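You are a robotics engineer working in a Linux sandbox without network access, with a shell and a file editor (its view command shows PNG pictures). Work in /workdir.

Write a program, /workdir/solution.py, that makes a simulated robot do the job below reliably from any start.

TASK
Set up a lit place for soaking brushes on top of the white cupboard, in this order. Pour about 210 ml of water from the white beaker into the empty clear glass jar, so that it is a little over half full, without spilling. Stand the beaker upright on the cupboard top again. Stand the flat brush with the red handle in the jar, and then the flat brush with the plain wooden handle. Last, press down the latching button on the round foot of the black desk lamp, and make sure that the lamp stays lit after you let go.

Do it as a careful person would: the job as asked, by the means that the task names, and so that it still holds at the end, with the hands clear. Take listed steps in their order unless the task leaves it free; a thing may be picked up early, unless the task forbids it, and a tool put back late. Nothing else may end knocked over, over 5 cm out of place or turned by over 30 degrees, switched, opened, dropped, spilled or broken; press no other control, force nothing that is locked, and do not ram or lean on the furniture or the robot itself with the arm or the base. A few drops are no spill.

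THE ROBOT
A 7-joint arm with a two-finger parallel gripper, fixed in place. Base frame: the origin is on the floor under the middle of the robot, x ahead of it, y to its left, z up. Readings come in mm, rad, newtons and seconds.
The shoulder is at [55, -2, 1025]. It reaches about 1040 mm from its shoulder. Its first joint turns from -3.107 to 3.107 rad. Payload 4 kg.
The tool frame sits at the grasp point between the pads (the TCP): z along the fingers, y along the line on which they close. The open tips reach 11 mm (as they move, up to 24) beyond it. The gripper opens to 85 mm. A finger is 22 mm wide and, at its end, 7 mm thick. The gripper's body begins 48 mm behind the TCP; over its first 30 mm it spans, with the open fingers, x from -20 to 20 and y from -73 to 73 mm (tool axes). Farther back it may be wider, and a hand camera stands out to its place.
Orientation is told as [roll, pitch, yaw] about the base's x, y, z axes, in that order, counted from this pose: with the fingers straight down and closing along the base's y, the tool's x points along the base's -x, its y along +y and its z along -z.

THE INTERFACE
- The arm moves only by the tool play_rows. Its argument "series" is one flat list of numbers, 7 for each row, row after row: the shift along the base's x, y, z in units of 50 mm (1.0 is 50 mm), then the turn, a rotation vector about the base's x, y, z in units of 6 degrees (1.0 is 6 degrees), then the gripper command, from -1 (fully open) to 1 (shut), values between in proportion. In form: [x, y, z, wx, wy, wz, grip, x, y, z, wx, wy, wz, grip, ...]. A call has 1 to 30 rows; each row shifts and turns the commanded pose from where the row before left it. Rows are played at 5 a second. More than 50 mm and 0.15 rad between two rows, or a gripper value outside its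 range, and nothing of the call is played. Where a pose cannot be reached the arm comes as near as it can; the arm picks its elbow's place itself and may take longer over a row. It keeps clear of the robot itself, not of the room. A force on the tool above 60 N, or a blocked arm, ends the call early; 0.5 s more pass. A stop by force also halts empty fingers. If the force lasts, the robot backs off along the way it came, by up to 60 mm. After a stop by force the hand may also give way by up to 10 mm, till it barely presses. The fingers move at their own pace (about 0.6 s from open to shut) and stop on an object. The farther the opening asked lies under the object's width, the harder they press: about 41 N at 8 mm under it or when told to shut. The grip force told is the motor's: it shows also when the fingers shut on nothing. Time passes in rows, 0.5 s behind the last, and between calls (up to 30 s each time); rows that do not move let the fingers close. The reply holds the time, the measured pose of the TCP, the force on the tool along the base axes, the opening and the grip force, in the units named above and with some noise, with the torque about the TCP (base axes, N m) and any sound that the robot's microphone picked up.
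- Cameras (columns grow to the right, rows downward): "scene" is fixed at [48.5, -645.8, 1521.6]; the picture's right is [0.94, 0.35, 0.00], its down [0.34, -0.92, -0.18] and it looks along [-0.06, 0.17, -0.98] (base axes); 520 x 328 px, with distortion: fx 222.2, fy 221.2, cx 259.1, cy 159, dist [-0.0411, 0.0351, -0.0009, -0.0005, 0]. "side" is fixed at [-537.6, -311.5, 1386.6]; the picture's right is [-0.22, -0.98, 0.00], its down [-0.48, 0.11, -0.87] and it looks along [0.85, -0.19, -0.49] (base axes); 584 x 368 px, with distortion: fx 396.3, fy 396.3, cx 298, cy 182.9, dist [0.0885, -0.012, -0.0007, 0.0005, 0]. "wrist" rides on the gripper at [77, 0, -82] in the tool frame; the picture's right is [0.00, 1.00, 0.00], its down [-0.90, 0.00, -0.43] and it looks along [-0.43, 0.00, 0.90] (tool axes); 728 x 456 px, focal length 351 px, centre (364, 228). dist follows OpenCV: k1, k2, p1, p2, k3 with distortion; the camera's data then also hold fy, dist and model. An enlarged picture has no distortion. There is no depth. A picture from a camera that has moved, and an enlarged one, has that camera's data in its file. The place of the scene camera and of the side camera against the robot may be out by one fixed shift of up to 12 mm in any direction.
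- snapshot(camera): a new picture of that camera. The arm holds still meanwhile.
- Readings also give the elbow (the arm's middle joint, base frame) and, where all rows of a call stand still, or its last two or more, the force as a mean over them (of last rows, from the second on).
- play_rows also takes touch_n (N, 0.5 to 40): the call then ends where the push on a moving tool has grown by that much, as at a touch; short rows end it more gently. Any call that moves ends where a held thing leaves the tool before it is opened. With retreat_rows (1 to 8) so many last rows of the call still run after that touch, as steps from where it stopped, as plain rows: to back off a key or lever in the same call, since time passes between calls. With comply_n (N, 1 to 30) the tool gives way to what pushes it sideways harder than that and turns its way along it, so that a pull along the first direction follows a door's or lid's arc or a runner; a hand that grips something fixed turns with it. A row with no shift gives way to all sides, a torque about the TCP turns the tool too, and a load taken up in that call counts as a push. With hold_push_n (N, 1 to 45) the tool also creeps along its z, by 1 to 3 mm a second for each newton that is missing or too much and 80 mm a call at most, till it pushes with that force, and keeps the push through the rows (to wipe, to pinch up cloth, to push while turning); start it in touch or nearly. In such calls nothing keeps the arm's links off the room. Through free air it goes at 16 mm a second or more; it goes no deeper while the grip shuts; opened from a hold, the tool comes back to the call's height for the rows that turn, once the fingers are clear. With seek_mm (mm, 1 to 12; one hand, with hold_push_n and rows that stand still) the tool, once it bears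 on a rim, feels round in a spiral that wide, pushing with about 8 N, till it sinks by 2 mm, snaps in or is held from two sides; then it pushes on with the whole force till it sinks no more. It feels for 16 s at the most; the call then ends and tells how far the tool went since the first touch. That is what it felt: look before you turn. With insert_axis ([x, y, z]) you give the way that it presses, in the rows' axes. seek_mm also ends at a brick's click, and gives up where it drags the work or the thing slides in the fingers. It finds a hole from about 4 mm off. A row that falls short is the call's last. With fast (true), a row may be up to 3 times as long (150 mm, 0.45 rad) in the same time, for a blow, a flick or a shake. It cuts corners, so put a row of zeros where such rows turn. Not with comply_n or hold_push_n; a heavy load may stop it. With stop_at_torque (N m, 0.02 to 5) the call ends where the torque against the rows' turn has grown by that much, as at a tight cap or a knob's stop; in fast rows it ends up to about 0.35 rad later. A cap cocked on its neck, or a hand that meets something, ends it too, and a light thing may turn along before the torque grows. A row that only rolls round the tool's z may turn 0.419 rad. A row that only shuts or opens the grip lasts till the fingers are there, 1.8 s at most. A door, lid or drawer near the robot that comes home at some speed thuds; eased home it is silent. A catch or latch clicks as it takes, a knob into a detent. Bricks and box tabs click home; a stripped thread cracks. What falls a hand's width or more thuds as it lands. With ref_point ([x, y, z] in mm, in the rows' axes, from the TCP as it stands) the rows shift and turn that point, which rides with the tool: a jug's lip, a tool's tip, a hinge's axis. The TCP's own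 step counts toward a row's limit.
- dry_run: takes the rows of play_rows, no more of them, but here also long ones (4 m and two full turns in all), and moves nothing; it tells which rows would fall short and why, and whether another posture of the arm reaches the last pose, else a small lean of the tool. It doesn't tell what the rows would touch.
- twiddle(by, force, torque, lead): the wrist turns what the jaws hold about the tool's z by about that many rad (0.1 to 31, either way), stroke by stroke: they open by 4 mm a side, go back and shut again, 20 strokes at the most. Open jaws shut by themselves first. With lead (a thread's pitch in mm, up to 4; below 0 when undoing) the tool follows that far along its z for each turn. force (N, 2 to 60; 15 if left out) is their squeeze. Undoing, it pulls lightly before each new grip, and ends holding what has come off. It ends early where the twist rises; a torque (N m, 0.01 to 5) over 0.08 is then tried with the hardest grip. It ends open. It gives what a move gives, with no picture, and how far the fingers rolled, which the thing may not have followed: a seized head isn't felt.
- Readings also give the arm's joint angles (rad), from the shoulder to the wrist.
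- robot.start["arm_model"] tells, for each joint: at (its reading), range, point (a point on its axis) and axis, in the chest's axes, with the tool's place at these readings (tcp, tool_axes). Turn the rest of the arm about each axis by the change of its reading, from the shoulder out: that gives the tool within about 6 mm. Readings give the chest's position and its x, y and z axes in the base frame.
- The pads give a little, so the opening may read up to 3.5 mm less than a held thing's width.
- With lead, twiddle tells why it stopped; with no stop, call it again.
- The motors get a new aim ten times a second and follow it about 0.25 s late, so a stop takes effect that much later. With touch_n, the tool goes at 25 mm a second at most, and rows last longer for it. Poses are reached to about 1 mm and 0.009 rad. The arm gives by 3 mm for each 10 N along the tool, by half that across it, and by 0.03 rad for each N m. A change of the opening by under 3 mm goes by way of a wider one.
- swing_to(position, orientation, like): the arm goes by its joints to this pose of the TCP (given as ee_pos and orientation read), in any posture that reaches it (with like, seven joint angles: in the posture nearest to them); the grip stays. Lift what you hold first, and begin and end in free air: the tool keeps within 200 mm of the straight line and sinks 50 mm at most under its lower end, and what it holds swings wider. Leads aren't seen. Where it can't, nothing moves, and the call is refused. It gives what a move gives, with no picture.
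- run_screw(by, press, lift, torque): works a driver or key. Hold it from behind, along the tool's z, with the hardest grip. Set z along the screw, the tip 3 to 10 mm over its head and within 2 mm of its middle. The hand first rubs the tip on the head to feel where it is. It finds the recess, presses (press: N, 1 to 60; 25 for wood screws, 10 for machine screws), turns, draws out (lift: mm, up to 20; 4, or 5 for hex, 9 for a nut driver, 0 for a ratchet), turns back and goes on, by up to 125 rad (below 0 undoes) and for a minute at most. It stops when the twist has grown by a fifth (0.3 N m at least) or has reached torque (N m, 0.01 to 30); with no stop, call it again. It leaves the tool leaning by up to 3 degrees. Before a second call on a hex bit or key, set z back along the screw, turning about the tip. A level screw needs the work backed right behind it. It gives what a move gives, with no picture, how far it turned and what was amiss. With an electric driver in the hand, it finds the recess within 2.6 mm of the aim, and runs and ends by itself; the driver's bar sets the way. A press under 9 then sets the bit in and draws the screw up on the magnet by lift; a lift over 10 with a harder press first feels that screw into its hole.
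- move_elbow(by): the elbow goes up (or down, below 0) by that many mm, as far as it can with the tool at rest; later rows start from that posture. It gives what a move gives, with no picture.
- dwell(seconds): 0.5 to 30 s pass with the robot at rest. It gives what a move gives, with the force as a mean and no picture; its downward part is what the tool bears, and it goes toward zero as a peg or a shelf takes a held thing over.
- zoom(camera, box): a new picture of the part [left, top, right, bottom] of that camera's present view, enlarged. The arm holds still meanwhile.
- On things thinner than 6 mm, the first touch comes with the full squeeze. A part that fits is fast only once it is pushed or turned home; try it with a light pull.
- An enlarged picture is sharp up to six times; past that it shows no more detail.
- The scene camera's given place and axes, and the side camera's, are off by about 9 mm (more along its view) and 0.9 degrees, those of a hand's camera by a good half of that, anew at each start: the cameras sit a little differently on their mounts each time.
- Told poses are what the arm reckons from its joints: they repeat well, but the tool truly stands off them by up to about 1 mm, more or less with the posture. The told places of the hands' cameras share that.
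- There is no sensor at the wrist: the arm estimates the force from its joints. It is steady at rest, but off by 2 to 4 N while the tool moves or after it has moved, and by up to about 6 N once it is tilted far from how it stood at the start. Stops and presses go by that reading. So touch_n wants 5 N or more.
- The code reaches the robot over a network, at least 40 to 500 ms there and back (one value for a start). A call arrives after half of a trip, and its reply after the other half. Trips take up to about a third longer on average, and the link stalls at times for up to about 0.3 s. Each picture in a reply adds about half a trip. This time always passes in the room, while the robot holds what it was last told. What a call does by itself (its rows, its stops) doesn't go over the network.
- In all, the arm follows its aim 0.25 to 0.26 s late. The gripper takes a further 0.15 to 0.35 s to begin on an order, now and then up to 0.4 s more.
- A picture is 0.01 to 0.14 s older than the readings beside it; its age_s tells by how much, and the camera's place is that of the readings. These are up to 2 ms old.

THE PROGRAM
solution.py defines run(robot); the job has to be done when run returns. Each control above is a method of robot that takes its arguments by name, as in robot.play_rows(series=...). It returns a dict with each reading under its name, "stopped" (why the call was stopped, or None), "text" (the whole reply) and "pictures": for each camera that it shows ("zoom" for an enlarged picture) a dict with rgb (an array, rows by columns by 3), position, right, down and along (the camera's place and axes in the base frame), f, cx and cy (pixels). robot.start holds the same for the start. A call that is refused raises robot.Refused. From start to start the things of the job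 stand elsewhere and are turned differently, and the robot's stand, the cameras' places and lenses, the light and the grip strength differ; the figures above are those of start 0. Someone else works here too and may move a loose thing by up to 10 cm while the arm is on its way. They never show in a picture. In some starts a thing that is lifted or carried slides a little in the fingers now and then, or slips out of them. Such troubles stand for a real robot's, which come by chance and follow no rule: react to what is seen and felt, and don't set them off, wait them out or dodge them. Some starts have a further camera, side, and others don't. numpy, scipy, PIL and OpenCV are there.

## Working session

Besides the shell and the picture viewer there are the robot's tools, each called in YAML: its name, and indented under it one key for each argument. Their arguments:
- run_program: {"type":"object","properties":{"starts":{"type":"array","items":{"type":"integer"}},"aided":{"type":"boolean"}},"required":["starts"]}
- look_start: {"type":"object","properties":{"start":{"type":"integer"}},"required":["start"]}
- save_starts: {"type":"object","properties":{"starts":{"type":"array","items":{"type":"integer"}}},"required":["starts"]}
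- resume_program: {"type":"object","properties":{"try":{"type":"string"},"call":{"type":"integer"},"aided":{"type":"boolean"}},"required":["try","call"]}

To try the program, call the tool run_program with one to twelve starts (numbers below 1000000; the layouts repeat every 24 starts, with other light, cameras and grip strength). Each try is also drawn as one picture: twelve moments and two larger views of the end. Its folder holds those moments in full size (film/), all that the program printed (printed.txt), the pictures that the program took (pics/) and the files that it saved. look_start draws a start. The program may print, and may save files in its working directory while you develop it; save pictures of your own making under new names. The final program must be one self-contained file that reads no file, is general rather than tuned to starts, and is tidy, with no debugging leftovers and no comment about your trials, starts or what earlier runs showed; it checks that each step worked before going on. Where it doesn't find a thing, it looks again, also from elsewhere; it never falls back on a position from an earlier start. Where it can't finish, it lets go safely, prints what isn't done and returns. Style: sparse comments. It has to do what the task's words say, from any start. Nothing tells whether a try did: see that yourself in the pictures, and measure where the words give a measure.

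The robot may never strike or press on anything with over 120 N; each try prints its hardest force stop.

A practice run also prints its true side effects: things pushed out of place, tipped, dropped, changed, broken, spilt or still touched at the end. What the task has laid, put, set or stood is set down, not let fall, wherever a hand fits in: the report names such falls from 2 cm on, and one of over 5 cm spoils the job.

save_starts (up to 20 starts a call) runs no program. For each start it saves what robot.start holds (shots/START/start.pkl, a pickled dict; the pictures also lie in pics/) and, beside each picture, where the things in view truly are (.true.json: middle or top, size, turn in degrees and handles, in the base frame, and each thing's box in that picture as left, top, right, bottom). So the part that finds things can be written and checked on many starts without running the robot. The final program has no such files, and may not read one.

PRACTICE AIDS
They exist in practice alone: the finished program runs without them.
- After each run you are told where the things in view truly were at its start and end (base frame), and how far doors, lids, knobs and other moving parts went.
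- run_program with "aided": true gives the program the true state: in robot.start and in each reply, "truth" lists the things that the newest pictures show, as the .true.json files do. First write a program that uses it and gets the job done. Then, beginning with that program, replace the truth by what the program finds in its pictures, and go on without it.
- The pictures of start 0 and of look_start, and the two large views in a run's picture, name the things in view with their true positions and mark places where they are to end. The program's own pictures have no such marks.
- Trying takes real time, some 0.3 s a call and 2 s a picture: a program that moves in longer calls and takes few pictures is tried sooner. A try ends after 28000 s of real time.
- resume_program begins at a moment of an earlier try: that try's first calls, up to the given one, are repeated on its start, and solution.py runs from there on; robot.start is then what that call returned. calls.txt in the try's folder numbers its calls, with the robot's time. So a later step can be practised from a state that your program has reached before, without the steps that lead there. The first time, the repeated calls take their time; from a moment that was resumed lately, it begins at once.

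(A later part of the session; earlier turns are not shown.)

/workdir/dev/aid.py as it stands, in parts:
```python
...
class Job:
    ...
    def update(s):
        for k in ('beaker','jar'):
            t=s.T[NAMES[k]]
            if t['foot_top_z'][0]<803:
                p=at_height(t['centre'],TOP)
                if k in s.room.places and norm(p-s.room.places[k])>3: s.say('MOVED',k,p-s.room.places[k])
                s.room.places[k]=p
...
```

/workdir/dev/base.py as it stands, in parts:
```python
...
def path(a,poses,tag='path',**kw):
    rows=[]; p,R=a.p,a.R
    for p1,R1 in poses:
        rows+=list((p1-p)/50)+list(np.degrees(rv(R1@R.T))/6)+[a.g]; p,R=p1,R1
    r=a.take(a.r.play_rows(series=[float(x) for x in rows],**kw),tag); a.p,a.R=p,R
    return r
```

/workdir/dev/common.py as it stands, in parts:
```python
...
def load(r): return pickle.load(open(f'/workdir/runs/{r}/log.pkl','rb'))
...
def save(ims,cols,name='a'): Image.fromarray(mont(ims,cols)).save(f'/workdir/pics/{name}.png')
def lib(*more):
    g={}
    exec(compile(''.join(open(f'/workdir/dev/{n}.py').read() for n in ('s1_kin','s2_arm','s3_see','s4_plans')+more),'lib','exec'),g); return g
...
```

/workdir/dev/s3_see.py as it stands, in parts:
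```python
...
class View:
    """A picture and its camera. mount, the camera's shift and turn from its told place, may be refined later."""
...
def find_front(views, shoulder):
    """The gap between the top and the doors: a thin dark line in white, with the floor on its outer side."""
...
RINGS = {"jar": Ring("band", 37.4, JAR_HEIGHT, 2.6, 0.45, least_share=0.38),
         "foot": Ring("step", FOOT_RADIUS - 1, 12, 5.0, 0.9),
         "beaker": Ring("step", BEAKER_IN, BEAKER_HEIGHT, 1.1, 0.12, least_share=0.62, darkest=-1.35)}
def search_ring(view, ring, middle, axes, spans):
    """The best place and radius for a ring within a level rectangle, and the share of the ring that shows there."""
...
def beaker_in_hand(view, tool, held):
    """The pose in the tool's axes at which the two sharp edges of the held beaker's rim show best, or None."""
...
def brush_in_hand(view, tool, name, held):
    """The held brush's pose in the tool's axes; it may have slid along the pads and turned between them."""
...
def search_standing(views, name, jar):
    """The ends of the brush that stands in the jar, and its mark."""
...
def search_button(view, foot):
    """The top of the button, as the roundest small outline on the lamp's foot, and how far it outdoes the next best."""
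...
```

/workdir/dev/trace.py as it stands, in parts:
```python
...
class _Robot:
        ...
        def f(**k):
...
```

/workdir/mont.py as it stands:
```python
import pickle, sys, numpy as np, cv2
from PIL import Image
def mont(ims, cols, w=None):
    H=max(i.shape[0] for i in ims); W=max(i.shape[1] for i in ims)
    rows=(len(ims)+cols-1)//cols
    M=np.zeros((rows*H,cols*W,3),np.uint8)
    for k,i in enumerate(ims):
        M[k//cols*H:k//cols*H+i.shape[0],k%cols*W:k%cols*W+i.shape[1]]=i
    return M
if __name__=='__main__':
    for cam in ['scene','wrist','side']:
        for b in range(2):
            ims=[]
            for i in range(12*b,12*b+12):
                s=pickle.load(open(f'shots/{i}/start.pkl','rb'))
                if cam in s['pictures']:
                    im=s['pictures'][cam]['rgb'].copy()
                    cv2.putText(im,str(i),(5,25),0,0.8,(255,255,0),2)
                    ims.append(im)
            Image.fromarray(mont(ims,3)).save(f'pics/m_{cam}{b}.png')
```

View /workdir/pics/a.png

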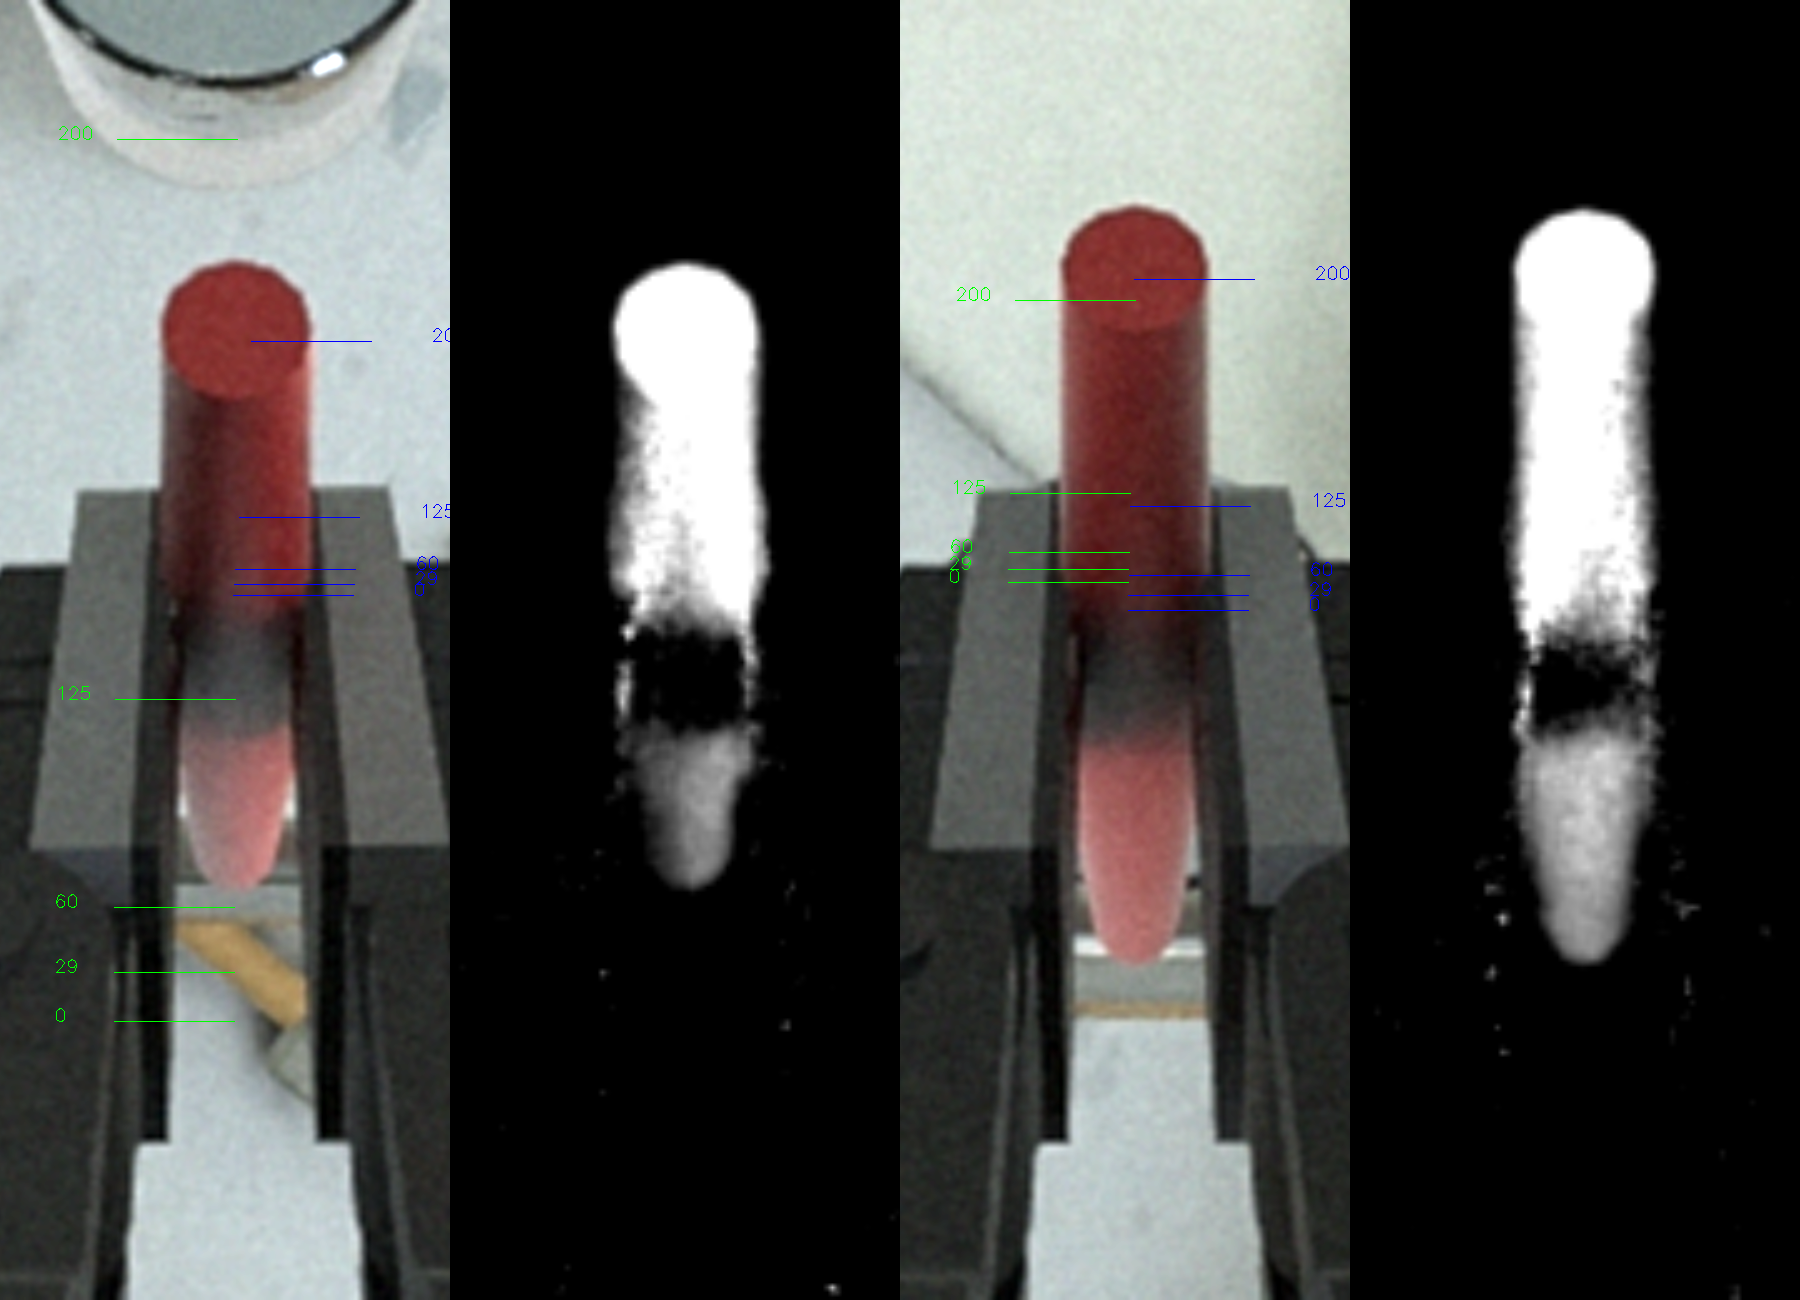

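```bash
cd /workdir/dev; cat t_inhand.py; ls -la --time-style=full-iso ../runs/033_start172/pics | tail -5; ls -la --time-style=full-iso ../runs/033_start172/ ../runs/033_start171/ ../runs/033_start170/ | cut -c30-; cat > t_mem.py <<'E'
from common import *
import tracemalloc,time,resource
globals().update(lib())
L=load('033_start161')
def meas(n,f):
    tracemalloc.start(); t=time.time(); f(); t=time.time()-t; print(n,'%.0f MB'%(tracemalloc.get_traced_memory()[1]/1e6),'%.1fs'%t); tracemalloc.stop()
tag,p,T,tool,op,held,mount=L[24]; meas('hand',lambda:brush_in_hand(View(p,mount),tool,'red',held))
tag,p,T,tool,op,held,mount=L[12]; meas('beaker',lambda:beaker_in_hand(View(p,mount,tool,op),tool,held))
tag,p,T,tool,op,held,mount=L[29]; v=View(p,mount,tool,op); meas('stand',lambda:search_standing([v,v],'red',np.array([594,-476,800.])))
meas('button',lambda:search_button(v,np.array([594,-476,800.])))
tag,p,T,tool,op,held,mount=L[0]; v=View(p,mount,tool,op); meas('ring',lambda:search_ring(v,RINGS['beaker'],np.array([594,-476,800.]),np.eye(3),(520,220)))
meas('front',lambda:find_front([v,v,v],np.array([55,0,1025.])))
print(resource.getrusage(0).ru_maxrss/1e3)
E
python3 t_mem.py
```

```text
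from common import *
globals().update(lib())
NAMES={'red':'red flat brush','wood':'wooden paste brush'}
def truepose(t):
    m=-heading(t['yaw'])*np.cos(np.radians(t['tilt']))+UP*np.sin(np.radians(t['tilt'])); return np.array(t['centre'],float),m
for r in sys.argv[1:]:
    for i,(tag,p,T,tool,op,held,mount) in enumerate(load(r)):
        if held is None or abs(held[0][0])<60: continue
        k=min(NAMES,key=lambda k:norm(np.array(T[NAMES[k]]['centre'])-brush_middle(carried(tool,held))))
        h,mark=brush_in_hand(View(p,mount),tool,k,held); c=tool[1].T@(T[NAMES[k]]['centre']-tool[0]); _,m=truepose(T[NAMES[k]]); m=tool[1].T@m
        ang=lambda v:np.degrees(np.arctan2(-v[2],v[0]))
        print(r[4:],i,tag,k,f'mark {mark:.2f} prior {brush_middle(held).round(1)} {ang(held[1][:,2]):.1f} est {brush_middle(h).round(1)} {ang(h[1][:,2]):.1f} true {c.round(1)} {ang(m):.1f} y{m[1]:.2f}')
-rw-r--r-- 1 agent agent 361937 1970-01-01 00:00:00.000000000 +0000 157_wrist.png
-rw-r--r-- 1 agent agent    198 1970-01-01 00:00:00.000000000 +0000 167_wrist.json
-rw-r--r-- 1 agent agent 376960 1970-01-01 00:00:00.000000000 +0000 167_wrist.png
-rw-r--r-- 1 agent agent    202 1970-01-01 00:00:00.000000000 +0000 172_wrist.json
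-rw-r--r-- 1 agent agent 351121 1970-01-01 00:00:00.000000000 +0000 172_wrist.png


  4096 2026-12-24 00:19:34.639393601 +0000 .
  4096 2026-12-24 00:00:37.943358455 +0000 ..
  3560 1970-01-01 00:00:00.000000000 +0000 calls.txt
  4096 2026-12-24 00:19:34.623393600 +0000 film
402945 1970-01-01 00:00:00.000000000 +0000 film.png
849068 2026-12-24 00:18:44.075392037 +0000 log.pkl
 18160 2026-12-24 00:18:44.055392037 +0000 out.txt
  4096 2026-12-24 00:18:43.829921965 +0000 pics
   217 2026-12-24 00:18:44.055392037 +0000 printed.txt
 88031 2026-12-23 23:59:42.599253753 +0000 solution.py



  4096 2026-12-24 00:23:34.615401020 +0000 .
  4096 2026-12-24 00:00:37.943358455 +0000 ..
  3386 1970-01-01 00:00:00.000000000 +0000 calls.txt
  4096 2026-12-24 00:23:34.595401020 +0000 film
980551 1970-01-01 00:00:00.000000000 +0000 film.png
849078 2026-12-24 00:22:40.599399350 +0000 log.pkl
 17327 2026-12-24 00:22:40.587399350 +0000 out.txt
  4096 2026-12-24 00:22:40.375514976 +0000 pics
   125 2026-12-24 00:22:40.587399350 +0000 printed.txt
 88031 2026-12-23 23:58:52.623579976 +0000 solution.py



 4096 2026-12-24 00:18:50.419392233 +0000 .
 4096 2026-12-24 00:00:37.943358455 +0000 ..
 2820 1970-01-01 00:00:00.000000000 +0000 calls.txt
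 4096 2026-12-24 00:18:50.403392233 +0000 film
08929 1970-01-01 00:00:00.000000000 +0000 film.png
15160 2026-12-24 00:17:43.151390153 +0000 out.txt
 4096 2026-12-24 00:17:43.129379048 +0000 pics
   72 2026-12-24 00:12:33.447380578 +0000 printed.txt
88031 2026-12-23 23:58:51.834005575 +0000 solution.py
hand 229 MB 0.5s
beaker 455 MB 0.6s
stand 20 MB 0.5s
button 26 MB 0.0s
ring 76 MB 0.4s
front 7 MB 0.3s
617.168
```

View /workdir/runs/033_start172/film.png

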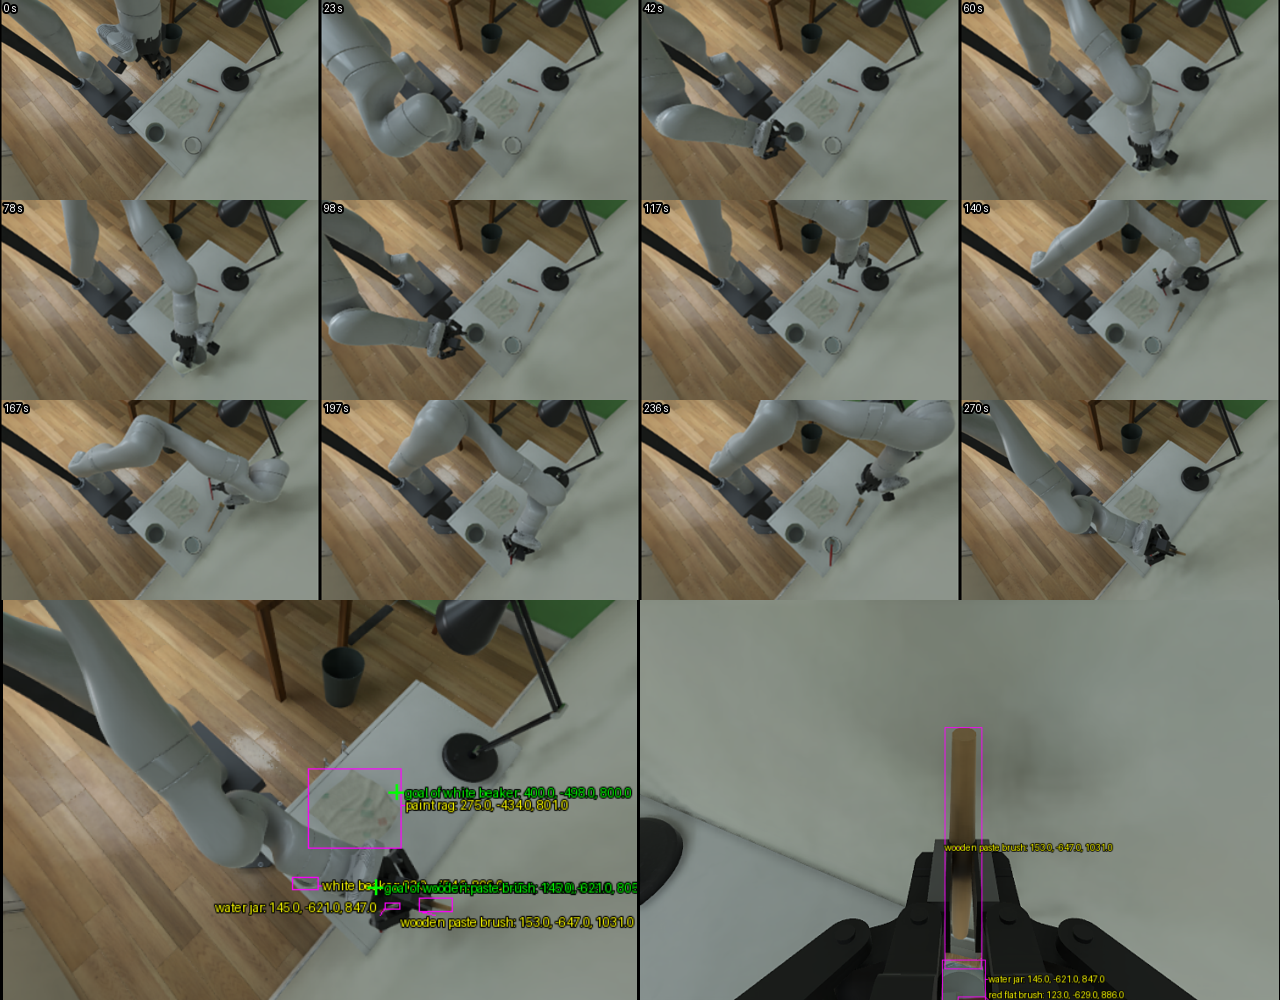

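```bash
cd /workdir/dev; cat > mk_bh.py <<'E'
from common import *
import glob,os
D=[]
for r in sorted(glob.glob('/workdir/runs/0[1-9][0-9]_*')):
    n=os.path.basename(r)
    if n<'018' or not os.path.exists(r+'/log.pkl'): continue
    L=load(n); name=None
    for l in open(r+'/out.txt'):
        if '> insert ' in l: name=l.split()[-1]
        if '= brush_in_hand V' in l and l.split('brush_in_hand V')[1][0].isdigit():
            i=int(l.split('brush_in_hand V')[1].split()[0]); D.append((n,i,name,L[i]))
print(len(D)); pickle.dump(D,open('bh.pkl','wb'))
E
python3 mk_bh.py; cat > t_bh2.py <<'E'
from common import *
globals().update(lib()); D=pickle.load(open('bh.pkl','rb')); ims=[]
for n,i,name,(tag,p,T,tool,op,held,mount) in D:
    if name==sys.argv[1] and 'find' in tag:
        im=cv2.resize(p['rgb'][110:456,335:395],None,fx=1.5,fy=1.5,interpolation=cv2.INTER_CUBIC); im=np.clip(im*1.4,0,255).astype(np.uint8)
        cv2.putText(im,f'{n[9:]}:{i}',(2,14),0,.5,(0,0,255),1); ims.append(im)
save(ims,19)
E
python3 t_bh2.py red; cp ../pics/a.png ../pics/b.png; python3 t_bh2.py wood
```

```text
206
```

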